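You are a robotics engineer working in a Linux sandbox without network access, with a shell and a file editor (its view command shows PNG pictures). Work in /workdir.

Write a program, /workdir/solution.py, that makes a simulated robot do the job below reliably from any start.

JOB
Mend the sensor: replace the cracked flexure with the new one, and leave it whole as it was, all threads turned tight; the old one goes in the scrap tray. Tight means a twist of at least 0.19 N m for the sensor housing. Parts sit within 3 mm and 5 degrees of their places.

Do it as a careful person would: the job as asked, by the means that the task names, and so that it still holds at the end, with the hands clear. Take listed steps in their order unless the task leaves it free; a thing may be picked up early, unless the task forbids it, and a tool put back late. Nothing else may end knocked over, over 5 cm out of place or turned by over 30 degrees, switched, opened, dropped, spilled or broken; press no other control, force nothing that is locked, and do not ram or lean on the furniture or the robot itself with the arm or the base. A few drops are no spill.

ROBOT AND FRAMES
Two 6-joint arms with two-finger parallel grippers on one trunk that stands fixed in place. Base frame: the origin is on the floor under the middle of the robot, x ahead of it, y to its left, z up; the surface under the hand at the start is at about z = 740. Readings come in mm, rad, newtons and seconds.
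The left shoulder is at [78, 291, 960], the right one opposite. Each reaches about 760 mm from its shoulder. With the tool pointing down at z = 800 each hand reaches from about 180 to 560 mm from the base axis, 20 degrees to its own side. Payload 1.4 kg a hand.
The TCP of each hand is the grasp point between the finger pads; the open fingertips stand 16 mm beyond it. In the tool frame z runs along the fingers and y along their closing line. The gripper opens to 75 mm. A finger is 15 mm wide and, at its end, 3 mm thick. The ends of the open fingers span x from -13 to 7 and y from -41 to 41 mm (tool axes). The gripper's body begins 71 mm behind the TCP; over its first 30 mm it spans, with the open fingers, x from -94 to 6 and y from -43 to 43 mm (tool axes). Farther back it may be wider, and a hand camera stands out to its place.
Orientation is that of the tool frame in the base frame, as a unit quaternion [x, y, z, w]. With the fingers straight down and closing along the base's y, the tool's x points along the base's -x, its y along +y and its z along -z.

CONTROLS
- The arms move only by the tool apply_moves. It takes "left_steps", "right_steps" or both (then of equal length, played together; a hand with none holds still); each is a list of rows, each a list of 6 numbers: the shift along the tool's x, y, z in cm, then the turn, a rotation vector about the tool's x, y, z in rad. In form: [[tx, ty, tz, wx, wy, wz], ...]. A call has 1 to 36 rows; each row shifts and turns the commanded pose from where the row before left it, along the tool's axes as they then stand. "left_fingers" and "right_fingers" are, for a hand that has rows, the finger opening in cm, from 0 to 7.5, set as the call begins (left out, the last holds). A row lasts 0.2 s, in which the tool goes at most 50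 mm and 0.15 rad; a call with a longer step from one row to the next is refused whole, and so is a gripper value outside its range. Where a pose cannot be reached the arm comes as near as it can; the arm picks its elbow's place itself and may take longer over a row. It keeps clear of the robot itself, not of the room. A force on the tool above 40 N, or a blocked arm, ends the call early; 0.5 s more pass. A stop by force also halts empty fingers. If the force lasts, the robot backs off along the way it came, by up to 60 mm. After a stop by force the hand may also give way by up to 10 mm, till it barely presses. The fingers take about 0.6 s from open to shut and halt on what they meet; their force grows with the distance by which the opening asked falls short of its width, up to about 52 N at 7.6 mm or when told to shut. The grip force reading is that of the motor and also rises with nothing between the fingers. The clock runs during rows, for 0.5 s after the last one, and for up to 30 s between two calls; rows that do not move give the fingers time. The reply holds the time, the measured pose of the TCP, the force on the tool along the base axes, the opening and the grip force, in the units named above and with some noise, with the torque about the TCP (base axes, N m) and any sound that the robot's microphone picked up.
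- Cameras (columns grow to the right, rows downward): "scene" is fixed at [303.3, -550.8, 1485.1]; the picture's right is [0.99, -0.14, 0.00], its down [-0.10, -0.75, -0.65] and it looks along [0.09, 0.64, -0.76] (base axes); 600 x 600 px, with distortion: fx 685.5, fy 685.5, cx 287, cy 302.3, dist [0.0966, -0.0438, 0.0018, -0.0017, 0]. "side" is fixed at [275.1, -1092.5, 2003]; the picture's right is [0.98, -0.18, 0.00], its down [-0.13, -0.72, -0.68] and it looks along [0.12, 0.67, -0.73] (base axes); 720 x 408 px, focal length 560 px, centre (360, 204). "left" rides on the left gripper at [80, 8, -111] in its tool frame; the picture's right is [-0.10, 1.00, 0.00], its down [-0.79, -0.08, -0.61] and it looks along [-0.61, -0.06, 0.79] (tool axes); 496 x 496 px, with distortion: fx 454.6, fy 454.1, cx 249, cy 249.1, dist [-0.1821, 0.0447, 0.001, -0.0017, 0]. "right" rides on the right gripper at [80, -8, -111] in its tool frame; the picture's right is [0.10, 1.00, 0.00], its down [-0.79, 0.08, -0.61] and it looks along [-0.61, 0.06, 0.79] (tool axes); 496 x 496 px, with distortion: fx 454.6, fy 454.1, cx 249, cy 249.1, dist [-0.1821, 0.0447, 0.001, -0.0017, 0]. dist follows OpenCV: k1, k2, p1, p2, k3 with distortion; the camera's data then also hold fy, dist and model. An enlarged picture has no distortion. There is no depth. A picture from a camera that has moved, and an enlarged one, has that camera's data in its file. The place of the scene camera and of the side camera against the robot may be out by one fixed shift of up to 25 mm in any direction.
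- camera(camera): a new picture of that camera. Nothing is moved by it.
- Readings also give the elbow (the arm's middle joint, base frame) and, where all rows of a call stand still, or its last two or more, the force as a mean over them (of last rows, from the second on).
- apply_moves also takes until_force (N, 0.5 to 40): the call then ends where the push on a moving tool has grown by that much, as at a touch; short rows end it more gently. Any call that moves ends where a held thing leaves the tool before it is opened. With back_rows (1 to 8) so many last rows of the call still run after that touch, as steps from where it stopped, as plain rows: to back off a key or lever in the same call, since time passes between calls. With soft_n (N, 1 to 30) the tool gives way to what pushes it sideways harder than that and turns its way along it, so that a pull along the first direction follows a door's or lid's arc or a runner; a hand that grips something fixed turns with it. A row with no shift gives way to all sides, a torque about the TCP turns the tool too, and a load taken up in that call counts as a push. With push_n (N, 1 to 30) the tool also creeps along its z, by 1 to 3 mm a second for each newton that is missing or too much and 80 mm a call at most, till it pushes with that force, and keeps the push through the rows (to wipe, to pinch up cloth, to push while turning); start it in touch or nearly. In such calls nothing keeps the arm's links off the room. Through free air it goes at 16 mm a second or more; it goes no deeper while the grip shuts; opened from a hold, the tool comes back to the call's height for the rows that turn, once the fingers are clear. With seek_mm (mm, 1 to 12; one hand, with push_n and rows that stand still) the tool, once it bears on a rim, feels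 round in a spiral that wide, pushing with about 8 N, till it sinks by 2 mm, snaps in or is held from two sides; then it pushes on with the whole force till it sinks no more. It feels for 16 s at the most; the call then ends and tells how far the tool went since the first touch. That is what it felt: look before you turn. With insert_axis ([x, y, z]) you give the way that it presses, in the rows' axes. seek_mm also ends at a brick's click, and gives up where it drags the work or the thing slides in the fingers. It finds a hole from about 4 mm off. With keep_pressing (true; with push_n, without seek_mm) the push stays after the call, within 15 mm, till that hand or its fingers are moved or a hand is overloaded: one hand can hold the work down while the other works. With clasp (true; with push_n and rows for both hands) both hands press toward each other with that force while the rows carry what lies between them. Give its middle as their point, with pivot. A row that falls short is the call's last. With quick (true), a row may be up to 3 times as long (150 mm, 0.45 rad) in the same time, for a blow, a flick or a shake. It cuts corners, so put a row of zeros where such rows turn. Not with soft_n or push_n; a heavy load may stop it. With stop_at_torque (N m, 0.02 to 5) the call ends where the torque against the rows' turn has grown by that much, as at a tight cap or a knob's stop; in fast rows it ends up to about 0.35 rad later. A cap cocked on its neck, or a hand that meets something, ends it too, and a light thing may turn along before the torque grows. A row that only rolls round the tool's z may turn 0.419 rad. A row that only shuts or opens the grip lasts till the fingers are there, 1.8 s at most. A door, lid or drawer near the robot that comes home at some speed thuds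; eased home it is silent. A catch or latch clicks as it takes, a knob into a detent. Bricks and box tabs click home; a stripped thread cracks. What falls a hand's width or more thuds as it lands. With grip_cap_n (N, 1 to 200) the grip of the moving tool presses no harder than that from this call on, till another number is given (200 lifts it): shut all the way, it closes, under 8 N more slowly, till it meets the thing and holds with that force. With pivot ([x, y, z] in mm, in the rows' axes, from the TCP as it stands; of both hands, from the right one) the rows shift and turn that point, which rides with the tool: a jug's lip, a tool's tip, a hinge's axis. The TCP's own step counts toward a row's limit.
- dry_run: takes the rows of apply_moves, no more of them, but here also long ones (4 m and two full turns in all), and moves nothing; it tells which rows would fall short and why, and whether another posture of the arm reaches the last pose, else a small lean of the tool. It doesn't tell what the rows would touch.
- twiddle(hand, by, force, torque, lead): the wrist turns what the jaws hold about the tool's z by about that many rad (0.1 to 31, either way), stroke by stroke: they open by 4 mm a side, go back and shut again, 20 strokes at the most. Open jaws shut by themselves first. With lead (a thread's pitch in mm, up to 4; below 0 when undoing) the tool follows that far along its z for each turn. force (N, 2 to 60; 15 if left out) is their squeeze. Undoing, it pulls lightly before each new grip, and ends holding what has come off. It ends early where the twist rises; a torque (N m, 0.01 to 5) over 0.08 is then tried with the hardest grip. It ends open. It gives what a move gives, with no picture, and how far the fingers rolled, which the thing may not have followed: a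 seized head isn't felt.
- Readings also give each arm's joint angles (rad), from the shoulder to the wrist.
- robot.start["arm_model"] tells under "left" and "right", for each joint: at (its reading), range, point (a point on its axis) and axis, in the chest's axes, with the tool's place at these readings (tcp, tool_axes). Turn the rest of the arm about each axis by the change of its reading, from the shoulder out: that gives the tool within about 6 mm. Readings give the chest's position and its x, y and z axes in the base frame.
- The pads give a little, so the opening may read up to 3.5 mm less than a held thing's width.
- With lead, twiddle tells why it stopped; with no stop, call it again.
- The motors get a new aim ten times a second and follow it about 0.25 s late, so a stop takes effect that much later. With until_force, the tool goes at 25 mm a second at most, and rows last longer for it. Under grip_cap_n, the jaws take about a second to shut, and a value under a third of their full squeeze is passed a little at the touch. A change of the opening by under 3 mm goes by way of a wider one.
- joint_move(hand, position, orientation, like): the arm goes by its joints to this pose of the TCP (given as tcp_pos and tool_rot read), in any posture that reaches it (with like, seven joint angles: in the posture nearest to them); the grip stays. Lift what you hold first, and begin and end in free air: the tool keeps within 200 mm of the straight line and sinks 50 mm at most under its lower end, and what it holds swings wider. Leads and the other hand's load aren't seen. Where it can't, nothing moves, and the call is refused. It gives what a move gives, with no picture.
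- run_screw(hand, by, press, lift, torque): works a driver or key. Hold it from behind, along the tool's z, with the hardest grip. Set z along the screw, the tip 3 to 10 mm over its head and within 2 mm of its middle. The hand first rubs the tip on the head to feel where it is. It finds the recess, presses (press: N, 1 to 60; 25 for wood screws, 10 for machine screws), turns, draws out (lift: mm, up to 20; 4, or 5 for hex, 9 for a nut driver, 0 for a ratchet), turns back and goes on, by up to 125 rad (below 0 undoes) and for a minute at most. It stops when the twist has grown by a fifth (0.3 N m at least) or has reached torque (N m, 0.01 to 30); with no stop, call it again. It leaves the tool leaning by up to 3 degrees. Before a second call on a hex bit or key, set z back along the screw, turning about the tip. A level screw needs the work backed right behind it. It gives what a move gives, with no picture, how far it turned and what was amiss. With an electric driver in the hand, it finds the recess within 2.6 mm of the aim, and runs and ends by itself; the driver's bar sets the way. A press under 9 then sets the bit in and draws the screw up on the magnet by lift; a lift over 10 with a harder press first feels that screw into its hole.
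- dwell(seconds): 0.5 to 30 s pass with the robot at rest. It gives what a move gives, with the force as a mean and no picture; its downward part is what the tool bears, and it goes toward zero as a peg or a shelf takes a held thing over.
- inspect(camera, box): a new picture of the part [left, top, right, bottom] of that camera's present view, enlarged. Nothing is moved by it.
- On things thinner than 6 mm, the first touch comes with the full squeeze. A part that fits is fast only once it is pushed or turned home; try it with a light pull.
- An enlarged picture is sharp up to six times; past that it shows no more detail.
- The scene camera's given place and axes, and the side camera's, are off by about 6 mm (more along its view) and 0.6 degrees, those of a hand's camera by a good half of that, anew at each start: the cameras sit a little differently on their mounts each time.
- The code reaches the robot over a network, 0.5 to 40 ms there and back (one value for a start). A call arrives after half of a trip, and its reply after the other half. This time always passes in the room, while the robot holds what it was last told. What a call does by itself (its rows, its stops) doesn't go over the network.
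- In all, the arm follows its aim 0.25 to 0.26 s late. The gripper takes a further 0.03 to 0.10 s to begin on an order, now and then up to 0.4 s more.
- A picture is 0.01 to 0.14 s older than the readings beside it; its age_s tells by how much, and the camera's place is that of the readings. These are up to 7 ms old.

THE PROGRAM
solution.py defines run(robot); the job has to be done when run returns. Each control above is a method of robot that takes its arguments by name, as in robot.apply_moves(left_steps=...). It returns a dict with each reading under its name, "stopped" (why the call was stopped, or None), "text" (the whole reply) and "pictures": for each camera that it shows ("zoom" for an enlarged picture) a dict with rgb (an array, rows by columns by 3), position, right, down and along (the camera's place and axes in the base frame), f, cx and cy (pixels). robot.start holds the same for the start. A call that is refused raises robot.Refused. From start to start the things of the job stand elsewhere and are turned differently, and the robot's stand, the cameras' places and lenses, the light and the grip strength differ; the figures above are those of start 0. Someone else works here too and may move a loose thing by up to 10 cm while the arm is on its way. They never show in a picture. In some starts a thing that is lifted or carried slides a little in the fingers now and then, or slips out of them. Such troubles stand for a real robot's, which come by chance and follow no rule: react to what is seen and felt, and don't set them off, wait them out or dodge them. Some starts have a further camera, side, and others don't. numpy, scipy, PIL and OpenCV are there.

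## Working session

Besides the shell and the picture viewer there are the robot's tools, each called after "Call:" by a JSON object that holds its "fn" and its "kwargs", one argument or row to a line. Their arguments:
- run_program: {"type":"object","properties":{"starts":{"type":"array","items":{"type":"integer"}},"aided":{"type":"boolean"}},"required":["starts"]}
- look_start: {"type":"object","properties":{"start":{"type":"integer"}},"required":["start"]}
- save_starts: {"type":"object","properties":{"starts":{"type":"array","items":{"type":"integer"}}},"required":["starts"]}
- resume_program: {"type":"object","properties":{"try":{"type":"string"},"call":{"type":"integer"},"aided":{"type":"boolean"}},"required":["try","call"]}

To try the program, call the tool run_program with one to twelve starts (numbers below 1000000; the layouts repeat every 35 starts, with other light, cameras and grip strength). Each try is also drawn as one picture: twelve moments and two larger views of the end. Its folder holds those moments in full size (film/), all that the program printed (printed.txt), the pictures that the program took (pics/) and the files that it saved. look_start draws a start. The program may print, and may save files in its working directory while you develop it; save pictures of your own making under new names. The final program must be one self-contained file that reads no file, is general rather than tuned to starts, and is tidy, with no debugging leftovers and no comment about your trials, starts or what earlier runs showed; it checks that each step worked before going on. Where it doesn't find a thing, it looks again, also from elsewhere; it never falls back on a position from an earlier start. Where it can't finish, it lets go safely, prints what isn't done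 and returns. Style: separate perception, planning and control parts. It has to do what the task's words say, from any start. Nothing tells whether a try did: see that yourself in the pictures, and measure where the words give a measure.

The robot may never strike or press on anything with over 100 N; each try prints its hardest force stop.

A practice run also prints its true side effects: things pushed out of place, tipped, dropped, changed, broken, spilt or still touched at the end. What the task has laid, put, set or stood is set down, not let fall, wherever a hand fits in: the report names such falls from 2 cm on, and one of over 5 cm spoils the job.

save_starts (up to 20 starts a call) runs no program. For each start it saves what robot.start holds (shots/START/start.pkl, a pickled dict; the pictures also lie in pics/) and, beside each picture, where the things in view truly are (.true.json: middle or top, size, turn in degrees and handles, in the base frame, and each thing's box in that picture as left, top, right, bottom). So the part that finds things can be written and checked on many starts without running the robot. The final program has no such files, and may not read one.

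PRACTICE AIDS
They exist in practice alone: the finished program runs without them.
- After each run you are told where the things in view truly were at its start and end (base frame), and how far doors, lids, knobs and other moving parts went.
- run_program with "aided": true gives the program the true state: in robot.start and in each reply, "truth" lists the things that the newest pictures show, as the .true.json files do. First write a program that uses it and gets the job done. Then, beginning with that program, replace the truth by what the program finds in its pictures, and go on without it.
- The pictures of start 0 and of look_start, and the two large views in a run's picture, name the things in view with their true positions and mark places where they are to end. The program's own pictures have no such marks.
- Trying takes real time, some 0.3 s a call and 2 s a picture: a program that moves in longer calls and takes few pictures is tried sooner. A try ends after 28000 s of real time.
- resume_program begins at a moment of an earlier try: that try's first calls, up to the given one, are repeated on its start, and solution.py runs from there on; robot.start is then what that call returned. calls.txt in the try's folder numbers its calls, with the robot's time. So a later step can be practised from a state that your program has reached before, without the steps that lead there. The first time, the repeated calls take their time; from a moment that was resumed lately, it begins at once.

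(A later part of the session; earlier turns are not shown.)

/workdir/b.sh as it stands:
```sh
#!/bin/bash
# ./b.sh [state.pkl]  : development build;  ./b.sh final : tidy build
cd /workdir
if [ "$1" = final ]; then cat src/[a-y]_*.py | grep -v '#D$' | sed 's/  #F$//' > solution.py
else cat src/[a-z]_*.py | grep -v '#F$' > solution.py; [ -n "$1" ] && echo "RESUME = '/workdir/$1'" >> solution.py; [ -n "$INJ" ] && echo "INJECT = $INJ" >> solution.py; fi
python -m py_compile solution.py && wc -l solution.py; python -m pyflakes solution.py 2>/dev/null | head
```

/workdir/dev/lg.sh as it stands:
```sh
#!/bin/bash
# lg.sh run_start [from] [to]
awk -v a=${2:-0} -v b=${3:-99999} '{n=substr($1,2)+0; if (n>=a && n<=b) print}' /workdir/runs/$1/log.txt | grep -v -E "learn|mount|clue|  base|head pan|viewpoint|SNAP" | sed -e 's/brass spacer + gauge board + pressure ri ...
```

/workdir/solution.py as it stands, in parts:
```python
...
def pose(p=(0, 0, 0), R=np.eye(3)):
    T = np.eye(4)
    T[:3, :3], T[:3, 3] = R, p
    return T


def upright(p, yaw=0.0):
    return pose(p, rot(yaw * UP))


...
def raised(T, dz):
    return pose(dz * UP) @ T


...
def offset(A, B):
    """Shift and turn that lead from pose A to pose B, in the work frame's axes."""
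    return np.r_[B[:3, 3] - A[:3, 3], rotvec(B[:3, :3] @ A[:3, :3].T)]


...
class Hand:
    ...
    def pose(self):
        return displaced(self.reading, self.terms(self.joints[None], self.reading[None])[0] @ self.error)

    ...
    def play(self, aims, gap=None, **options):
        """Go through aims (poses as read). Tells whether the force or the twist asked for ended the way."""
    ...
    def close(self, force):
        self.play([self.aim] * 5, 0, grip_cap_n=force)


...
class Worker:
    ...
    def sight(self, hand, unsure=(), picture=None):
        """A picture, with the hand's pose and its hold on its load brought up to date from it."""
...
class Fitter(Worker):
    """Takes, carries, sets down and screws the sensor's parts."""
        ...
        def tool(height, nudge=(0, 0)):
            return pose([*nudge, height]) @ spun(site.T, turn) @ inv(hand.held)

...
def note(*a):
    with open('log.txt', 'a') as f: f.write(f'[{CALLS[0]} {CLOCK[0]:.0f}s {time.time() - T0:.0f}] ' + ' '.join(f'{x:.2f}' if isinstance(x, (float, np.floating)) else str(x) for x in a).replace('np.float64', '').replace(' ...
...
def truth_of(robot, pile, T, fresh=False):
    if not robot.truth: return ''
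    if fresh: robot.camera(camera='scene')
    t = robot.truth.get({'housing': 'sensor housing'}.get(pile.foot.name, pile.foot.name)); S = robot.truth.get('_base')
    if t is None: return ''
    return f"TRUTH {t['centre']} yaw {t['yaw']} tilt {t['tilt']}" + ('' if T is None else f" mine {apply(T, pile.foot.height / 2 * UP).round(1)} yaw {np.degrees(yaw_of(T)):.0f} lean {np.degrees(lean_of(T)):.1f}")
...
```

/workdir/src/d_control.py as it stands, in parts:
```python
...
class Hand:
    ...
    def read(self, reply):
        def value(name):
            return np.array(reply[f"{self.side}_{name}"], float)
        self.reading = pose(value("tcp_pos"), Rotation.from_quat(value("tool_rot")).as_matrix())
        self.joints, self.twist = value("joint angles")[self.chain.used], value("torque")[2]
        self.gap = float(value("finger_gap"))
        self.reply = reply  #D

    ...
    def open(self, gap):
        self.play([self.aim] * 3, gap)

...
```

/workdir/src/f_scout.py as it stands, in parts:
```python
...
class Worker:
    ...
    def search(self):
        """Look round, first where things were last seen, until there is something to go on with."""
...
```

View /tmp/m.png

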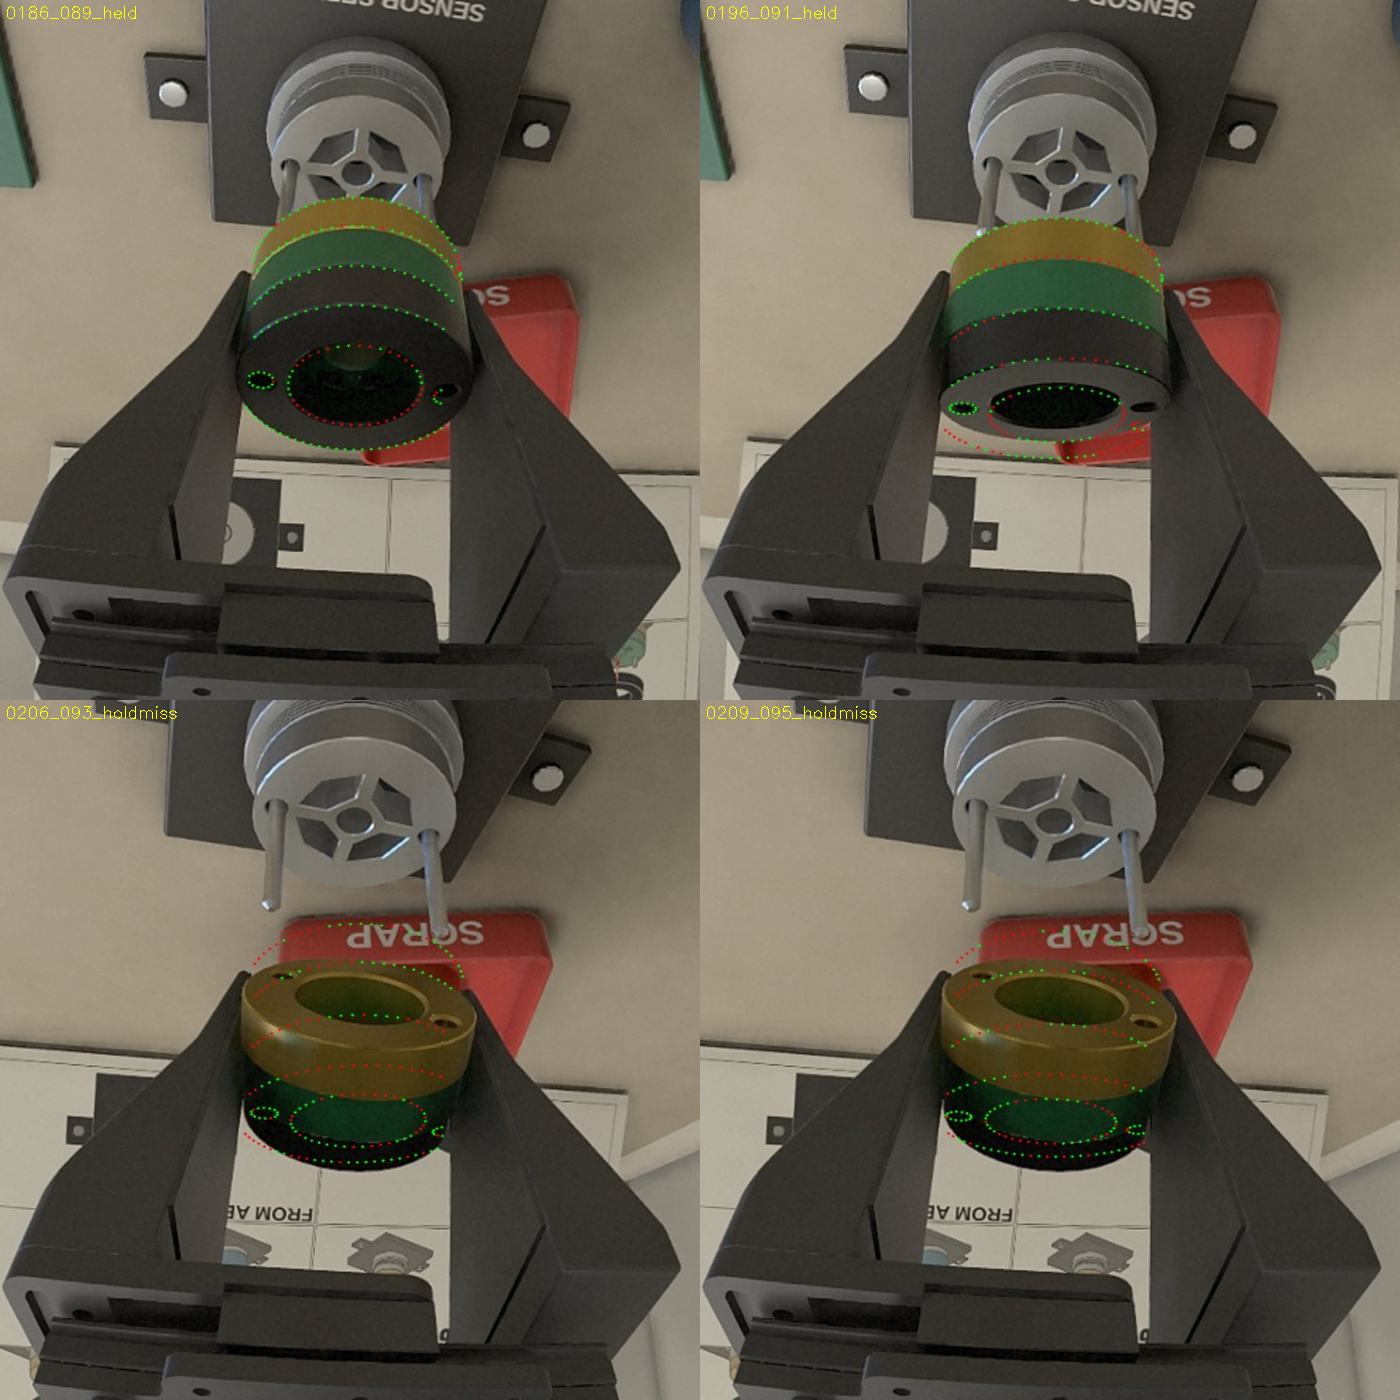

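```bash
cd /workdir; cat > dev/ins.py <<'E'
import glob,re,sys,collections
tot=collections.Counter(); 
for d in sorted(glob.glob('runs/0*_start*')):
    if int(d[5:8])<int(sys.argv[1]): continue
    try: L=open(d+'/log.txt').read().split('\n')
    except: continue
    cur=None; seq=[]
    def flush():
        global cur,seq
        if cur and seq:
            tot[cur,len(seq)>1 or seq[0]>4.5]+=1
            if len(seq)>1 or seq[0]>4.5: print(d,cur,seq,call)
        cur=None; seq=[]
    for l in L:
        m=re.search(r"\] site (.*?) [\d.]+ \('(\w+)'",l)
        if m: flush(); cur=(m[1][:14],m[2]) if m[2] in('base','spares') else None; call=l.split()[0]
        m=re.search(r"lowered (-?[\d.]+)",l)
        if m and cur: seq.append(float(m[1]))
        if '=== STEP' in l: flush()
    flush()
for k in sorted(tot): print(k,tot[k])
E
python dev/ins.py 12
```

```text
runs/019_start3 ('stylus', 'spares') [8.44, -2.17] [30
runs/021_start10 ('brass spacer +', 'base') [22.52, 22.72, 20.13, 14.06, 8.16, 19.5] [192
runs/021_start10 ('brass spacer +', 'base') [15.26, 17.15, 24.21, 31.7, 33.18, 30.48] [248
runs/021_start10 ('brass spacer +', 'base') [22.07, 21.61, 20.17, 34.38, 19.31, 3.18] [303
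runs/021_start11 ('stylus', 'spares') [10.57, -0.89] [33
runs/021_start4 ('stylus', 'spares') [25.03, -0.45] [33
runs/022_start12 ('brass spacer +', 'base') [32.83, 2.04] [207
runs/022_start16 ('brass spacer +', 'base') [73.32] [217
runs/022_start17 ('brass spacer +', 'base') [33.0, 32.74, 32.09, 1.51] [219
runs/022_start2 ('new flexure', 'base') [42.46, -0.38] [235
runs/022_start2 ('brass spacer +', 'base') [32.91, 2.31] [271
runs/023_start47 ('gauge board', 'base') [17.05, 17.4, 17.32, -2.15] [282
runs/025_start36 ('stylus', 'base') [7.44, 6.91, 11.02, 15.35, 19.06, 23.76] [585
runs/025_start40 ('stylus', 'spares') [25.65, -1.2] [30
runs/025_start47 ('new flexure', 'base') [42.93, 0.34] [230
runs/025_start52 ('brass spacer +', 'base') [33.04, 0.66] [222
runs/025_start53 ('stylus', 'base') [5.22, 7.19, 8.12, 8.76, 8.21, 7.68] [477
runs/026_start27 ('pressure ring', 'base') [8.5, 8.4, 9.2, 1.13] [366
runs/028_start22 ('brass spacer +', 'base') [30.02, 13.02] [181
runs/028_start33 ('brass spacer +', 'base') [30.92, 1.61] [192
(('brass spacer', 'base'), False) 8
(('brass spacer +', 'base'), False) 34
(('brass spacer +', 'base'), True) 10
(('gauge board', 'base'), False) 6
(('gauge board', 'base'), True) 1
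(('housing', 'base'), False) 42
(('new flexure', 'base'), False) 47
(('new flexure', 'base'), True) 2
(('pressure ring', 'base'), False) 6
(('pressure ring', 'base'), True) 1
(('stylus', 'base'), False) 40
(('stylus', 'base'), True) 2
(('stylus', 'spares'), False) 65
(('stylus', 'spares'), True) 4
```

```bash
cd /workdir; cat > dev/ins2.py <<'E'
import glob,re,sys,collections
for d in sorted(glob.glob('runs/0*_start*')):
    if int(d[5:8])<int(sys.argv[1]): continue
    try: L=open(d+'/log.txt').read().split('\n')
    except: continue
    cur=None; new=None
    for l in L:
        m=re.search(r"\] site (.*?) [\d.]+ \('(\w+)'",l)
        if m: cur=(m[1][:14],m[2]); n=0
        m=re.search(r"observe new flexure.*TRUTH (\[.*?\]) yaw (\S+) tilt \d+ mine (\[.*?\]) yaw (\S+)",l)
        if m: new=m.groups()
        m=re.search(r"over site TRUTH (\[.*?\]) yaw (\S+) tilt (\d+) mine (\[.*?\]) yaw (\S+) lean \S+ (.*)",l)
        if m: over=m.groups()
        m=re.search(r"lowered (-?[\d.]+)",l)
        if m and cur==('brass spacer +','base') and new:
            n+=1
            if n<4: print(d[5:],n,'NEW',new[0],new[1],new[3],'| S',over[0],over[1],over[2],over[4],re.sub(' +',' ',over[5]),'->',m[1])
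E
python dev/ins2.py 12
```

```text
018_start0 1 NEW [375.0, 40.0, 778.0] -89.0 -177 | S [376.0, 41.0, 828.0] -89.0 0 2 [-0.48 -0.31 5.27 0.07 -0.2 0.06] -> 2.33
018_start0 1 NEW [375.0, 40.0, 778.0] -89.0 -177 | S [377.0, 41.0, 822.0] -89.0 0 2 [ 0.38 -0.32 -1.41 -0.03 0.05 0.02] -> 2.54
021_start10 1 NEW [375.0, 40.0, 778.0] -90.0 -0 | S [374.0, 41.0, 834.0] -81.0 1 -0 [-0.14 0.43 0.4 -0.13 0.03 -0.07] -> 22.52
021_start10 2 NEW [375.0, 40.0, 778.0] -90.0 -0 | S [376.0, 39.0, 833.0] -81.0 2 -0 [ 1.2 -0.45 -0.48 0.03 -0.03 0.17] -> 22.72
021_start10 3 NEW [375.0, 40.0, 778.0] -90.0 -0 | S [377.0, 40.0, 834.0] -80.0 1 -1 [ 0.6 -0.28 0.31 0.04 -0.1 -0.5 ] -> 20.13
021_start10 1 NEW [375.0, 40.0, 778.0] -90.0 -0 | S [374.0, 38.0, 837.0] 98.0 9 180 [ 0.64 -0.03 -0.76 -0.08 -0.1 -0.04] -> 15.26
021_start10 2 NEW [375.0, 40.0, 778.0] -90.0 -0 | S [374.0, 39.0, 832.0] 99.0 8 180 [ 0.23 0.35 -2.74 0.07 -0.17 0.01] -> 17.15
021_start10 3 NEW [375.0, 40.0, 778.0] -90.0 -0 | S [378.0, 40.0, 830.0] 93.0 8 180 [ 0.74 -0.01 -2.02 -0.11 -0.11 -0.06] -> 24.21
021_start10 1 NEW [375.0, 40.0, 778.0] -90.0 -0 | S [374.0, 40.0, 820.0] -91.0 2 -0 [ 0.57 -0.04 -1.72 -0.16 -0.03 -0.03] -> 22.07
021_start10 2 NEW [375.0, 40.0, 778.0] -90.0 -0 | S [374.0, 41.0, 820.0] -90.0 3 -0 [ 0.08 0.68 -1.64 0.14 0.21 0.15] -> 21.61
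021_start10 3 NEW [375.0, 40.0, 778.0] -90.0 -0 | S [375.0, 41.0, 819.0] -90.0 4 -1 [-0.17 0.38 -2.3 -0.13 0.07 -0.18] -> 20.17
021_start3 1 NEW [375.0, 40.0, 778.0] 90.0 2 | S [376.0, 40.0, 825.0] -89.0 0 2 [ 0.08 -0.31 0.86 -0.11 0.02 -0.32] -> 0.96
021_start4 1 NEW [425.0, 141.0, 778.0] -90.0 -8 | S [425.0, 139.0, 823.0] -90.0 1 -8 [ 0.43 -0.34 -0.82 -0.03 0.11 -0.24] -> 1.65
021_start7 1 NEW [375.0, 90.0, 778.0] -89.0 -1 | S [376.0, 90.0, 823.0] -90.0 1 -2 [-0.13 -0.47 -1.23 0.11 0.12 -0.15] -> 1.09
022_start1 1 NEW [375.0, -10.0, 778.0] -91.0 1 | S [376.0, -8.0, 826.0] -90.0 0 2 [ 0.38 -0.17 1.81 -0.04 -0.09 0.25] -> 0.44
022_start11 1 NEW [425.0, 90.0, 778.0] 90.0 -177 | S [426.0, 89.0, 824.0] -89.0 0 2 [ 0.28 -0.58 0.22 -0.02 0.04 0.01] -> 1.67
022_start12 1 NEW [475.0, -10.0, 778.0] 90.0 2 | S [478.0, -13.0, 822.0] -91.0 0 2 [ 2.31 -1.36 -0.88 -0.21 -0.5 0.11] -> 32.83
022_start12 2 NEW [475.0, -10.0, 778.0] 90.0 2 | S [477.0, -12.0, 820.0] -91.0 1 2 [ 0.96 -0.18 -2.73 -0.25 -0.37 -0.06] -> 2.04
022_start13 1 NEW [425.0, 140.0, 778.0] -90.0 -1 | S [425.0, 140.0, 823.0] -90.0 1 -1 [-0.13 0.04 -0.44 -0.08 0.3 -0.13] -> 1.52
022_start14 1 NEW [425.0, 90.0, 778.0] 90.0 -0 | S [425.0, 89.0, 821.0] -90.0 0 -1 [-0.31 -1.17 -2.4 -0.12 -0.24 -0.33] -> 1.64
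022_start16 1 NEW [425.0, -10.0, 778.0] -90.0 1 | S [425.0, -11.0, 821.0] -90.0 1 2 [-0.62 0.28 -4.35 0.23 -0.16 0.36] -> 73.32
022_start17 1 NEW [475.0, -10.0, 778.0] -90.0 2 | S [475.0, -12.0, 822.0] -89.0 0 2 [-0.12 0.13 -0.68 -0.08 0.03 0.06] -> 33.00
022_start17 2 NEW [475.0, -10.0, 778.0] -90.0 2 | S [476.0, -13.0, 823.0] -89.0 0 2 [ 0.52 -0.03 -0.85 0.09 -0.19 -0.08] -> 32.74
022_start17 3 NEW [475.0, -10.0, 778.0] -90.0 2 | S [477.0, -11.0, 821.0] -89.0 0 2 [-0.28 0.14 -3. 0.04 0.06 -0.1 ] -> 32.09
022_start2 1 NEW [475.0, -10.0, 778.0] -90.0 -2 | S [475.0, -12.0, 822.0] -92.0 1 -2 [-0.67 -0.09 -1.32 0.13 0.06 -0.07] -> 32.91
022_start2 2 NEW [475.0, -10.0, 778.0] -90.0 -2 | S [476.0, -12.0, 821.0] -91.0 0 -2 [ 0.22 -0.48 -2.28 -0.12 -0.23 0. ] -> 2.31
022_start5 1 NEW [375.0, 40.0, 778.0] 90.0 4 | S [375.0, 39.0, 822.0] 88.0 1 -176 [ 0.44 0.19 -0.69 -0.11 0.02 -0.12] -> 1.35
022_start6 1 NEW [425.0, -10.0, 778.0] 90.0 -1 | S [426.0, -10.0, 820.0] -89.0 1 -2 [ 0.31 -0.14 -2.43 -0.15 -0.18 -0.11] -> 2.31
022_start8 1 NEW [475.0, -10.0, 778.0] -91.0 -4 | S [475.0, -11.0, 819.0] -90.0 1 -2 [ 0.16 -0.28 -3.15 -0.05 0.12 0.08] -> 1.54
023_start44 1 NEW [375.0, 91.0, 778.0] 90.0 1 | S [376.0, 91.0, 827.0] -90.0 0 1 [-0.35 -0.45 3.17 0.11 0.17 -0.03] -> 1.68
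023_start52 1 NEW [475.0, -10.0, 778.0] 90.0 -178 | S [475.0, -10.0, 818.0] -90.0 0 2 [ 0.07 0.32 -4. 0.42 -0.04 -0.09] -> 2.54
025_start39 1 NEW [425.0, 140.0, 778.0] -90.0 -8 | S [426.0, 139.0, 824.0] -89.0 1 -8 [ 0.55 -0.38 -0.51 -0.11 -0.03 0.37] -> 1.26
025_start40 1 NEW [374.0, 40.0, 778.0] 90.0 2 | S [375.0, 40.0, 826.0] -90.0 1 1 [ 0.36 0.29 2.45 0.07 0.1 -0.04] -> 1.33
025_start50 1 NEW [375.0, -10.0, 778.0] 89.0 -1 | S [377.0, -8.0, 824.0] -90.0 0 -0 [ 1.59 0.83 0.65 0.23 -0.38 -0.05] -> 1.94
025_start51 1 NEW [425.0, -9.0, 778.0] -90.0 -179 | S [425.0, -9.0, 829.0] -88.0 1 1 [-0.09 -0.41 3.99 -0.04 0.13 -0.09] -> 0.60
025_start52 1 NEW [475.0, -10.0, 778.0] -90.0 2 | S [475.0, -13.0, 821.0] -92.0 1 2 [ 0.28 -0.41 -1.86 -0.04 -0.07 0.24] -> 33.04
025_start52 2 NEW [475.0, -10.0, 778.0] -90.0 2 | S [474.0, -11.0, 820.0] -92.0 1 1 [-0.07 -0.13 -3.75 0.16 -0.12 -0.48] -> 0.66
028_start16 1 NEW [425.0, -10.0, 778.0] -90.0 1 | S [426.0, -9.0, 825.0] -89.0 0 2 [ 0.07 0.66 0.89 0.14 -0.2 0.4 ] -> 0.79
028_start2 1 NEW [475.0, -10.0, 778.0] -90.0 -2 | S [476.0, -12.0, 821.0] -91.0 0 -2 [-0.21 -0.89 -1.73 -0.06 -0.09 -0.11] -> 2.15
028_start22 1 NEW [375.0, -10.0, 778.0] -90.0 -1 | S [377.0, -11.0, 825.0] -87.0 1 -1 [ 0.22 -0.25 2.94 -0.08 -0.08 0.19] -> 30.02
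028_start22 2 NEW [375.0, -10.0, 778.0] -90.0 -1 | S [378.0, -10.0, 820.0] -78.0 5 -1 [-0.05 -0.56 0.55 -0.08 0.07 -0.51] -> 13.02
028_start27 1 NEW [375.0, -10.0, 778.0] -90.0 -4 | S [375.0, -10.0, 823.0] -90.0 0 -4 [-0.17 0.12 -0.98 -0.09 0.09 0.18] -> 1.34
028_start28 1 NEW [475.0, 90.0, 778.0] 90.0 -1 | S [475.0, 89.0, 824.0] -92.0 0 -1 [-0.09 0.52 -0.38 0.04 0.04 -0.03] -> 1.22
028_start29 1 NEW [475.0, -10.0, 778.0] -90.0 -1 | S [476.0, -10.0, 824.0] -89.0 0 -1 [-0.22 0.4 0.31 0.06 0.03 0.11] -> 1.09
028_start32 1 NEW [425.0, 41.0, 778.0] -90.0 1 | S [425.0, 40.0, 822.0] -89.0 0 1 [-0.21 0.06 -1.3 0.29 -0.03 -0.29] -> 1.25
028_start33 1 NEW [375.0, 40.0, 778.0] 91.0 3 | S [375.0, 39.0, 823.0] -87.0 1 2 [ 0.04 -0.32 -0.13 -0. 0.06 0.04] -> 30.92
028_start33 2 NEW [375.0, 40.0, 778.0] 91.0 3 | S [376.0, 40.0, 822.0] -87.0 1 2 [ 0.43 -0.2 -1.23 0.08 -0.1 -0.04] -> 1.61
028_start34 1 NEW [425.0, -9.0, 778.0] 90.0 -3 | S [425.0, -9.0, 825.0] -90.0 1 -2 [ 0.05 0.19 0.69 -0.12 0.07 0.39] -> 1.01
028_start36 1 NEW [375.0, -10.0, 778.0] 90.0 -179 | S [376.0, -7.0, 825.0] -89.0 0 1 [-0.14 0.24 0.03 -0.05 -0.18 -0.11] -> 0.87
```

```bash
cd /workdir; ./b.sh runs/028_start22/states/181.pkl; cat >> solution.py <<'E'
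def lower_exp(self, hand, tool, beyond):
    def rep(tag):
        r = hand.reply
        note(tag, 'height', hand.pose[2, 3] - tool[2, 3], 'lag', offset(hand.aim, hand.reading) * DEG, 'F', r[hand.side + '_force'], 'T', r[hand.side + '_torque'], truth_of(self.robot, hand.load, hand.pose @ hand.held, True))
    rep('start')
    for k in range(9):
        hand.play([raised(hand.aim, -1.5)] * 4); rep('step')
    self.sight(hand)
    # wiggle
    base = hand.aim; pivot = (hand.pose @ hand.held)[:3, 3] - hand.pose[:3, 3] + hand.aim[:3, 3]
    for yaw in (0.06, -0.06, 0):
        hand.play([upright(pivot, yaw) @ pose(-pivot) @ base] * 4); rep('yaw %.2f' % yaw)
    self.sight(hand)
    raise ZeroDivisionError
Fitter.lower = lower_exp
_run = run
def run(robot):
    try: _run(robot)
    except ZeroDivisionError: pass
E
```

```text
2361 solution.py
```

Call:
{"fn": "resume_program", "kwargs": {
  "try": "028_start22",
  "call": 181,
  "aided": true
}}

```text
start 22: the program ran to its end; ended at 321 s after 34 calls; force stops 0; side effects: sensor spacer is still touched; sensor board is still touched; picture: runs/029_start22/film.png
truly, at the start (base frame, mm): new flexure middle [535.0, -91.0, 746.0], turned -99.0 degrees; stylus middle [375.0, -10.0, 821.0], turned -90.0 degrees; sensor housing middle [375.0, -10.0, 793.0], turned -90.0 degrees; scrap tray top [506.0, 54.0, 744.0], turned -72.0 degrees; green spares board middle [335.0, -175.0, 758.0], turned -90.0 degrees; pattern projector middle [210.0, -325.0, 771.0], turned -90.0 degrees; diffuser ring middle [292.0, -332.0, 751.0], turned -90.0 degrees; ring light middle [380.0, -332.0, 752.0], turned -90.0 degrees; camera middle [465.0, -332.0, 766.0], turned -90.0 degrees; grey projector board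 middle [340.0, -370.0, 748.0], turned -90.0 degrees; marker ball middle [200.0, -390.0, 761.0], turned -90.0 degrees; spacer middle [310.0, -415.0, 761.0], turned -90.0 degrees; scrap tray middle [506.0, 54.0, 752.0], turned -72.0 degrees; knurled nut middle [255.0, -415.0, 754.0], turned -90.0 degrees; lens cap middle [385.0, -412.0, 752.0], turned -90.0 degrees; long lens middle [465.0, -410.0, 774.0], turned -90.0 degrees
truly, at the end (base frame, mm): new flexure middle [375.0, -10.0, 778.0], turned -90.0 degrees; brass spacer middle [378.0, -10.0, 819.0], turned -85.0 degrees; gauge board middle [379.0, -11.0, 831.0], turned -85.0 degrees; pressure ring middle [380.0, -10.0, 841.0], turned -85.0 degrees; stylus middle [379.0, -175.0, 791.0], turned -90.0 degrees; sensor housing middle [313.0, 114.0, 769.0], turned 28.0 degrees; cracked flexure middle [505.0, 53.0, 750.0], turned -92.0 degrees; scrap tray top [507.0, 54.0, 744.0], turned -72.0 degrees; scrap tray middle [507.0, 54.0, 752.0], turned -72.0 degrees; green spares board middle [335.0, -175.0, 758.0], turned -90.0 degrees; force sensor leaflet middle [702.0, 44.0, 873.0], turned -87.0 degrees; ring light middle [380.0, -332.0, 752.0], turned -90.0 degrees; camera middle [465.0, -332.0, 766.0], turned -90.0 degrees; diffuser ring middle [292.0, -332.0, 751.0], turned -90.0 degrees; pattern projector middle [210.0, -325.0, 771.0], turned -90.0 degrees; grey projector board middle [340.0, -370.0, 748.0], turned -90.0 degrees
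```

```bash
cd /workdir; W=260 dev/lg.sh 029_start22 0 300
```

```text
[181] === STEP ['NEW'] [('stylus', ([ 378.9, -175.7, 747.3])), ('housing', ([319.1, 116.4, 741.6])), ('OLD', ([509.1, 54. , 745.1]))] [None, 'STACK']
[181] site STACK 1.13 ('base', ([378.01, -8.34, 784. ]), (0.0))
[184] hold STACK 0.87 152 [ 0.17 -0.02 -0.06 0.01 0.22 0.8 ]
[186] hold STACK 0.87 151 [ 0.48 -0.01 -0.49 0.14 0.65 0.11]
[188] over site TRUTH [377.0, -11.0, 826.0] yaw -88.0 tilt 1 mine [378.6 -8.5 828.2] yaw -1 lean 0.1 [ 0.61 -0.09 3.16 -0.13 -0.05 -0.14]
[189] start height 39.16 lag [ 0.38 -0.81 3.15 -0.17 0.26 -0.47] F [-0.5, 0.1, -0.6] T [0.04, 0.05, -0.01] TRUTH [377.0, -11.0, 826.0] yaw -88.0 tilt 1 mine [378.6 -8.5 828.2] yaw -1 lean 0.1
[191] step height 37.36 lag [ 0.48 -0.91 2.85 -0.09 0.14 -0.23] F [0.8, -0.7, 0.1] T [0.04, 0.02, -0.04] TRUTH [377.0, -11.0, 825.0] yaw -88.0 tilt 1 mine [378.8 -8.6 826.4] yaw -1 lean 0.2
[193] step height 36.79 lag [-0.12 -0.61 3.75 -0.09 0.14 -0.23] F [0.0, -0.2, 0.1] T [-0.02, 0.06, -0.02] TRUTH [377.0, -11.0, 824.0] yaw -88.0 tilt 1 mine [378.2 -8.3 825.8] yaw -1 lean 0.2
[195] step height 34.96 lag [ 0.48 -0.91 3.45 -0.19 0.26 -0.36] F [-1.4, 0.3, -0.5] T [-0.01, 0.07, -0.04] TRUTH [377.0, -11.0, 822.0] yaw -88.0 tilt 1 mine [378.7 -8.6 824. ] yaw -1 lean 0.1
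[197] step height 33.31 lag [ 0.58 -1.11 3.25 -0.3 0.26 -0.37] F [2.0, 2.4, 3.7] T [-0.12, 0.08, -0.01] TRUTH [377.0, -11.0, 820.0] yaw -87.0 tilt 1 mine [378.8 -8.9 822.3] yaw -1 lean 0.3
[199] step height 33.08 lag [ 0.38 -1.11 4.55 -0.19 0.26 -0.36] F [3.7, 3.0, 4.4] T [-0.21, 0.08, -0.01] TRUTH [377.0, -11.0, 820.0] yaw -87.0 tilt 1 mine [378.6 -8.8 822.1] yaw -1 lean 0.1
[201] step height 32.50 lag [ 0.48 -1.11 5.45 -0.2 0.14 -0.25] F [2.5, 2.9, 6.5] T [-0.23, 0.12, 0.0] TRUTH [377.0, -11.0, 820.0] yaw -87.0 tilt 1 mine [378.7 -8.8 821.5] yaw -1 lean 0.2
[203] step height 32.07 lag [ 0.48 -1.11 6.55 -0.2 0.14 -0.25] F [3.3, 3.4, 10.0] T [-0.23, 0.07, 0.0] TRUTH [377.0, -11.0, 820.0] yaw -87.0 tilt 1 mine [378.7 -8.8 821.1] yaw -1 lean 0.2
[205] step height 31.76 lag [ 0.58 -0.91 7.75 -0.2 0.03 -0.25] F [2.9, 1.9, 10.4] T [-0.24, 0.11, 0.0] TRUTH [377.0, -11.0, 820.0] yaw -87.0 tilt 2 mine [378.9 -8.6 820.8] yaw -1 lean 0.3
[207] step height 30.93 lag [ 0.68 -1.21 8.45 -0.09 -0.09 -0.24] F [-0.6, -2.9, 10.5] T [-0.28, 0.07, -0.03] TRUTH [377.0, -11.0, 820.0] yaw -87.0 tilt 2 mine [379. -8.9 819.9] yaw -1 lean 0.4
[208] hold STACK 0.92 156 [-0.08 -0.05 -0.31 0.41 2.35 -0.85]
[210] yaw 0.06 height 31.96 lag [ 0.77 -1.62 8.25 -0.14 0.24 -0.21] F [-4.3, -2.6, 10.3] T [-0.33, 0.08, -0.04] TRUTH [377.0, -11.0, 820.0] yaw -83.0 tilt 3 mine [380.1 -9.8 821.3] yaw 3 lean 2.7
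[212] yaw -0.06 height 31.40 lag [ 2.27 -0.89 7.75 -0.31 -0.35 0.97] F [1.4, 1.7, 10.4] T [-0.26, 0.06, 0.06] TRUTH [378.0, -11.0, 820.0] yaw -87.0 tilt 8 mine [381.6 -8.9 820.7] yaw -2 lean 1.9
[214] yaw 0.00 height 30.82 lag [ 1.88 -0.81 7.25 0.16 -0.66 -0.46] F [2.5, 1.6, 11.0] T [-0.38, 0.08, -0.05] TRUTH [378.0, -10.0, 819.0] yaw -85.0 tilt 9 mine [381.4 -8.8 820.2] yaw -0 lean 1.5
[215] hold STACK 0.86 145 [ 0.2 -0.44 -0.09 -0.2 7.39 -3.92]
```

```bash
cd /workdir; python - <<'E'
s=open('solution.py').read()
s=s.replace("    rep('start')\n","    rep('start'); hand.close(48); note('gap', hand.gap, hand.reply[hand.side+'_grasp_force']); self.sight(hand)\n").replace("for k in range(9):\n        hand.play([raised","for k in range(13):\n        hand.play([raised")
open('solution.py','w').write(s)
E
```

```text
(no output)
```

Call:
{"fn": "resume_program", "kwargs": {
  "try": "028_start22",
  "call": 181,
  "aided": true
}}

```text
start 22: the program ran to its end; ended at 329 s after 45 calls; force stops 0; side effects: sensor spacer is still touched; sensor board is still touched; sensor pad is still touched; picture: runs/030_start22/film.png
truly, at the start (base frame, mm): new flexure middle [535.0, -91.0, 746.0], turned -99.0 degrees; stylus middle [375.0, -10.0, 821.0], turned -90.0 degrees; sensor housing middle [375.0, -10.0, 793.0], turned -90.0 degrees; scrap tray top [506.0, 54.0, 744.0], turned -72.0 degrees; green spares board middle [335.0, -175.0, 758.0], turned -90.0 degrees; pattern projector middle [210.0, -325.0, 771.0], turned -90.0 degrees; diffuser ring middle [292.0, -332.0, 751.0], turned -90.0 degrees; ring light middle [380.0, -332.0, 752.0], turned -90.0 degrees; camera middle [465.0, -332.0, 766.0], turned -90.0 degrees; grey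 projector board middle [340.0, -370.0, 748.0], turned -90.0 degrees; marker ball middle [200.0, -390.0, 761.0], turned -90.0 degrees; spacer middle [310.0, -415.0, 761.0], turned -90.0 degrees; scrap tray middle [506.0, 54.0, 752.0], turned -72.0 degrees; knurled nut middle [255.0, -415.0, 754.0], turned -90.0 degrees; lens cap middle [385.0, -412.0, 752.0], turned -90.0 degrees; long lens middle [465.0, -410.0, 774.0], turned -90.0 degrees
truly, at the end (base frame, mm): new flexure middle [375.0, -10.0, 778.0], turned -90.0 degrees; brass spacer middle [377.0, -10.0, 820.0], turned -86.0 degrees; gauge board middle [377.0, -10.0, 831.0], turned -86.0 degrees; pressure ring middle [377.0, -10.0, 842.0], turned -86.0 degrees; stylus middle [379.0, -175.0, 791.0], turned -90.0 degrees; sensor housing middle [313.0, 114.0, 769.0], turned 28.0 degrees; cracked flexure middle [505.0, 53.0, 750.0], turned -92.0 degrees; scrap tray top [507.0, 54.0, 744.0], turned -72.0 degrees; scrap tray middle [507.0, 54.0, 752.0], turned -72.0 degrees; green spares board middle [335.0, -175.0, 758.0], turned -90.0 degrees; force sensor leaflet middle [702.0, 44.0, 873.0], turned -87.0 degrees; ring light middle [380.0, -332.0, 752.0], turned -90.0 degrees; camera middle [465.0, -332.0, 766.0], turned -90.0 degrees; diffuser ring middle [292.0, -332.0, 751.0], turned -90.0 degrees; pattern projector middle [210.0, -325.0, 771.0], turned -90.0 degrees; grey projector board middle [340.0, -370.0, 748.0], turned -90.0 degrees
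```

```bash
cd /workdir; W=260 dev/lg.sh 030_start22 188 300
```

```text
[189] over site TRUTH [376.0, -11.0, 824.0] yaw -87.0 tilt 1 mine [377.8 -8.6 826.4] yaw -1 lean 0.1 [-0.19 -0.19 1.39 -0.08 0.05 0.04]
[190] start height 37.39 lag [-0.28 -1.55 1.36 -0.36 0.52 -0.48] F [-0.6, -0.8, -1.7] T [0.03, 0.05, -0.07] TRUTH [376.0, -11.0, 824.0] yaw -87.0 tilt 1 mine [377.8 -8.6 826.4] yaw -1 lean 0.1
[191] gap 49.40 42.80
[192] hold STACK 0.90 155 [ 0.05 -0.09 -0.04 0.19 0.05 0.2 ]
[194] step height 36.90 lag [ 0.62 -1.45 2.46 -0.18 0.28 -0.12] F [-1.4, -1.7, -0.9] T [0.0, 0.05, -0.01] TRUTH [377.0, -10.0, 824.0] yaw -87.0 tilt 1 mine [378.7 -8.5 825.9] yaw -1 lean 0.1
[196] step height 35.65 lag [ 1.62 -1.25 2.76 -0.06 0.15 -0.11] F [-1.0, -0.4, -0.7] T [-0.01, 0.07, -0.05] TRUTH [377.0, -10.0, 822.0] yaw -87.0 tilt 2 mine [379.7 -8.3 824.7] yaw -1 lean 0.2
[198] step height 34.24 lag [ 0.82 -0.65 2.86 -0.19 0.15 -0.01] F [-0.2, -0.7, 0.2] T [-0.02, 0.07, -0.03] TRUTH [377.0, -10.0, 821.0] yaw -87.0 tilt 2 mine [379. -7.8 823.3] yaw -1 lean 0.2
[200] step height 33.95 lag [ 0.82 -1.05 4.06 -0.07 0.03 -0. ] F [2.7, 2.7, 3.3] T [-0.09, 0.08, -0.01] TRUTH [377.0, -10.0, 821.0] yaw -87.0 tilt 2 mine [379. -8.1 823. ] yaw -1 lean 0.3
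[202] step height 33.45 lag [ 0.32 -1.35 5.06 -0.07 0.03 -0. ] F [2.7, 2.8, 7.5] T [-0.25, 0.12, -0.04] TRUTH [377.0, -10.0, 821.0] yaw -87.0 tilt 2 mine [378.5 -8.4 822.5] yaw -1 lean 0.3
[204] step height 33.13 lag [ 0.52 -1.65 6.26 -0.07 0.03 -0. ] F [3.0, 3.6, 8.3] T [-0.3, 0.13, 0.01] TRUTH [377.0, -10.0, 821.0] yaw -87.0 tilt 2 mine [378.7 -8.7 822.2] yaw -1 lean 0.3
[206] step height 32.44 lag [ 0.72 -1.65 7.06 -0.07 0.03 -0. ] F [-1.9, -1.4, 10.2] T [-0.24, 0.06, -0.02] TRUTH [377.0, -10.0, 821.0] yaw -87.0 tilt 2 mine [378.9 -8.7 821.5] yaw -1 lean 0.3
[208] step height 32.24 lag [ 0.02 -0.95 8.36 -0.07 0.03 -0. ] F [0.7, 1.4, 12.5] T [-0.45, 0.11, -0.06] TRUTH [377.0, -10.0, 821.0] yaw -87.0 tilt 2 mine [378.2 -8. 821.3] yaw -1 lean 0.3
[210] step height 31.95 lag [ 0.12 -1.15 9.56 -0.07 0.03 -0. ] F [0.7, 1.1, 13.5] T [-0.43, 0.14, -0.03] TRUTH [377.0, -10.0, 821.0] yaw -87.0 tilt 2 mine [378.3 -8.2 821. ] yaw -1 lean 0.3
[212] step height 31.43 lag [ 0.22 -1.85 10.56 -0.08 -0.2 -0.01] F [0.6, 2.1, 17.4] T [-0.5, 0.11, -0.04] TRUTH [377.0, -10.0, 821.0] yaw -87.0 tilt 2 mine [378.4 -8.9 820.5] yaw -1 lean 0.5
[214] step height 30.61 lag [ 0.22 -1.45 11.26 0.14 -0.32 0.13] F [-0.8, -0.6, 17.3] T [-0.45, 0.16, -0.06] TRUTH [377.0, -10.0, 820.0] yaw -87.0 tilt 1 mine [378.5 -8.5 819.7] yaw -1 lean 0.7
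[216] step height 30.09 lag [ 0.22 -1.55 12.26 0.04 -0.31 0. ] F [-0.8, 0.2, 20.4] T [-0.56, 0.13, -0.06] TRUTH [377.0, -10.0, 820.0] yaw -87.0 tilt 1 mine [378.5 -8.6 819.1] yaw -1 lean 0.7
[218] step height 30.09 lag [ 0.22 -1.55 13.76 0.04 -0.31 0. ] F [-1.5, -0.6, 20.8] T [-0.55, 0.15, -0.05] TRUTH [377.0, -10.0, 820.0] yaw -87.0 tilt 1 mine [378.5 -8.6 819.1] yaw -1 lean 0.7
[219] hold STACK 0.89 154 [-0.43 0. 0.08 0.24 0.6 -0.78]
[221] yaw 0.06 height 32.03 lag [ 0.01 -2.23 13.06 -0.09 -0.32 -0.34] F [-2.5, -0.4, 21.1] T [-0.62, 0.1, -0.13] TRUTH [376.0, -10.0, 820.0] yaw -83.0 tilt 1 mine [379.7 -9.3 821.1] yaw 3 lean 0.3
[223] yaw -0.06 height 32.37 lag [ 1.43 -2.16 13.36 -0.14 -0.6 1.9 ] F [-2.1, -2.4, 21.3] T [-0.41, 0.05, 0.14] TRUTH [378.0, -10.0, 820.0] yaw -88.0 tilt 1 mine [381. -9. 821.4] yaw -1 lean 0.7
[225] yaw 0.00 height 32.17 lag [ 0.82 -2.15 13.16 -0.06 -0.42 -0.13] F [-2.4, -1.9, 20.7] T [-0.61, 0.12, -0.06] TRUTH [377.0, -10.0, 820.0] yaw -86.0 tilt 1 mine [380.4 -9.1 821.2] yaw -0 lean 0.4
[226] hold STACK 0.90 151 [-0.01 -0. 0.13 0.17 1.16 -0.24]
```

```bash
cd /workdir; W=170 dev/lg.sh 028_start22 256 400 | grep -v -E "hold|at grasp" | cut -c1-170 | sed -e 's/=== STEP.*(.OLD.[^)]*))/STEP/' | head -70
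```

```text
[256] STEP, ('C', ([337.2, 289.1, 742.6])), ('S'
[256] site G 100.00 None
[256] site G 100.00 None
[256] site G 5.69 ('table', ([266.01, -23.54, 765.15]), (0.17453292519943295))
[261] lowered -4.29 [-1.3 2.64 -4.29 1.76 1.34 -0.41]
[264] observe G 0.80 139 [ 5.2 2.96 2.02 -1.87 -1.02 -0.4 ] TRUTH [265.0, -17.0, 765.0] yaw -150.0 tilt 90 mine [266.8 -12.3 763.1] yaw -61 lean 89.9
[264] STEP, ('C', ([337.2, 289.1, 742.6])), ('S'
[264] grasp G 100.00 None None
[264] grasp G 100.00 None None
[264] grasp G 3.08 right 55.69
[267] observe G 0.80 139 [-0.33 0.51 2.02 1.13 0.18 0.73] TRUTH [265.0, -17.0, 765.0] yaw -150.0 tilt 90 mine [266.4 -11.9 765.2] yaw -60 lean 88.9
[269] observe G 0.81 138 [-0.23 0.02 0.38 -1.37 -0.91 -0.7 ] TRUTH [265.0, -17.0, 765.0] yaw -150.0 tilt 90 mine [266.2 -11.8 765.4] yaw -61 lean 90.5
[271] observe G 0.83 139 [ 0.61 -0.17 0.38 0.3 -0.07 0.27] TRUTH [265.0, -17.0, 765.0] yaw -150.0 tilt 90 mine [266.8 -12. 765.8] yaw -61 lean 90.3
[277] STEP, ('C', ([337.2, 289.1, 742.6])), ('S'
[277] site G 100.00 None
[277] site G 100.00 None
[277] site G 1.73 ('table', ([261.01, -13.54, 765.15]), (0.5235987755982988))
[282] lowered 0.73 [-0.96 -0.7 0.73 0.49 0.34 0.04]
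[285] observe G 0.80 136 [ 2.12 0.28 0.28 -0.65 -0.19 0.01] TRUTH [258.0, -12.0, 765.0] yaw -149.0 tilt 90 mine [259.1 -8.7 766.2] yaw -60 lean 90.1
[285] STEP, ('C', ([337.2, 289.1, 742.6])), ('S'
[285] grasp G 100.00 None None
[285] grasp G 100.00 None None
[285] grasp G 2.57 right 49.83
[288] observe G 0.80 138 [ 0.01 1.64 -0.93 0.21 0.48 -0.43] TRUTH [258.0, -12.0, 765.0] yaw -149.0 tilt 90 mine [259.2 -7. 765.3] yaw -60 lean 89.6
[290] observe G 0.81 137 [-0.11 0.52 0.26 -0.71 -0.67 0.18] TRUTH [258.0, -12.0, 765.0] yaw -149.0 tilt 90 mine [259. -6.5 765.4] yaw -61 lean 90.6
[292] observe G 0.82 134 [ 0.46 -0.33 0.19 -0.04 0.15 0.13] TRUTH [258.0, -12.0, 765.0] yaw -149.0 tilt 90 mine [259.5 -6.9 765.6] yaw -60 lean 90.6
[296] STEP, ('C', ([337.2, 289.1, 742.6])), ('S'
[296] site G 100.00 None
[296] site G 100.00 None
[296] site G 1.73 ('table', ([261.01, -13.54, 765.15]), (0.5235987755982988))
[301] lowered 0.45 [-1.46 2.1 0.45 0.48 0.33 0.24]
[304] observe G 0.81 137 [-0.2 0.31 0.31 -0.94 -0.19 -0.18] TRUTH [254.0, -11.0, 765.0] yaw -149.0 tilt 90 mine [256.3 -5.9 765.9] yaw -60 lean 90.3
[304] STEP, ('C', ([337.2, 289.1, 742.6])), ('S'
[304] grasp G 100.00 None None
[304] grasp G 100.00 None None
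[304] grasp G 2.57 right 49.57
[307] observe G 0.83 142 [-0.98 0.53 -0.59 -0.33 0.23 0.04] TRUTH [254.0, -11.0, 765.0] yaw -149.0 tilt 90 mine [255.3 -5.3 765.3] yaw -60 lean 90.5
[309] observe G 0.83 141 [-0.15 0.62 0.2 0.36 -0.77 0.47] TRUTH [254.0, -11.0, 765.0] yaw -149.0 tilt 90 mine [255.1 -4.7 765.5] yaw -60 lean 90.6
[311] observe G 0.79 128 [ 0.67 -0.66 0.17 0.67 -1.2 0.05] TRUTH [254.0, -11.0, 765.0] yaw -149.0 tilt 90 mine [255.8 -5.4 765.6] yaw -60 lean 90.6
[316] STEP, ('C', ([337.2, 289.1, 742.6])), ('S'
[316] site G 100.00 None
[316] site G 100.00 None
[316] site G 1.74 ('table', ([261.01, -13.54, 765.15]), (0.5235987755982988))
[321] lowered 0.76 [-0.03 3.93 0.76 0.87 0.2 0.12]
[324] observe G 0.81 138 [-2.11 -1.18 0.13 -0.56 -1.1 -0.56] TRUTH [254.0, -11.0, 765.0] yaw -149.0 tilt 90 mine [255.9 -5.4 766.1] yaw -61 lean 90.2
[324] STEP, ('C', ([337.2, 289.1, 742.6])), ('S'
[324] grasp G 100.00 None None
[324] grasp G 100.00 None None
[324] grasp G 2.57 right 49.71
[327] observe G 0.82 141 [-0.33 0.09 -0.85 -0.29 0.54 -0.32] TRUTH [254.0, -11.0, 765.0] yaw -149.0 tilt 90 mine [255.6 -5.3 765.2] yaw -61 lean 90.2
[329] observe G 0.81 136 [-1. 0.82 0.94 -0.38 -0.17 0.73] TRUTH [254.0, -11.0, 765.0] yaw -149.0 tilt 90 mine [254.5 -4.5 766.1] yaw -60 lean 90.6
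[331] observe G 0.85 141 [ 0.49 -0.56 -0.24 0.2 -0.31 -0.18] TRUTH [254.0, -11.0, 765.0] yaw -149.0 tilt 90 mine [255. -5. 765.9] yaw -61 lean 90.6
[335] STEP, ('C', ([337.2, 289.1, 742.6])), ('S'
[335] site G 100.00 None
[335] site G 100.00 None
[335] site G 1.73 ('table', ([261.01, -13.54, 765.15]), (0.5235987755982988))
[340] lowered 1.32 [1.11 1.74 1.32 0.56 0.18 0.18]
[343] observe G 0.81 137 [ 2.51 0.84 -0.37 -0.64 -0.78 -0.38] TRUTH [260.0, -11.0, 765.0] yaw -149.0 tilt 90 mine [261.6 -5.6 766.1] yaw -60 lean 90.4
[343] STEP, ('C', ([337.2, 289.1, 742.6])), ('S'
[343] grasp G 100.00 None None
[343] grasp G 100.00 None None
[343] grasp G 2.57 right 49.52
[346] observe G 0.81 140 [-0.62 0.77 -0.94 -0.26 0.74 -0.08] TRUTH [260.0, -11.0, 765.0] yaw -149.0 tilt 90 mine [261. -4.9 765.2] yaw -60 lean 90.2
[348] observe G 0.82 138 [ 0.29 -0.06 0.52 -0.25 -0.42 0.29] TRUTH [260.0, -11.0, 765.0] yaw -149.0 tilt 90 mine [261.3 -4.9 765.6] yaw -60 lean 90.7
[350] observe G 0.82 133 [ 0.48 -0.5 0.23 0.4 -0.28 -0.03] TRUTH [260.0, -11.0, 765.0] yaw -149.0 tilt 90 mine [261.7 -5.4 765.9] yaw -60 lean 90.5
[355] STEP, ('C', ([337.2, 289.1, 742.6])), ('S'
[355] site G 100.00 None
[355] site G 100.00 None
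[355] site G 1.73 ('table', ([261.01, -13.54, 765.15]), (0.5235987755982988))
[360] lowered 0.54 [0.61 5.51 0.54 1.04 0.2 0.27]
```

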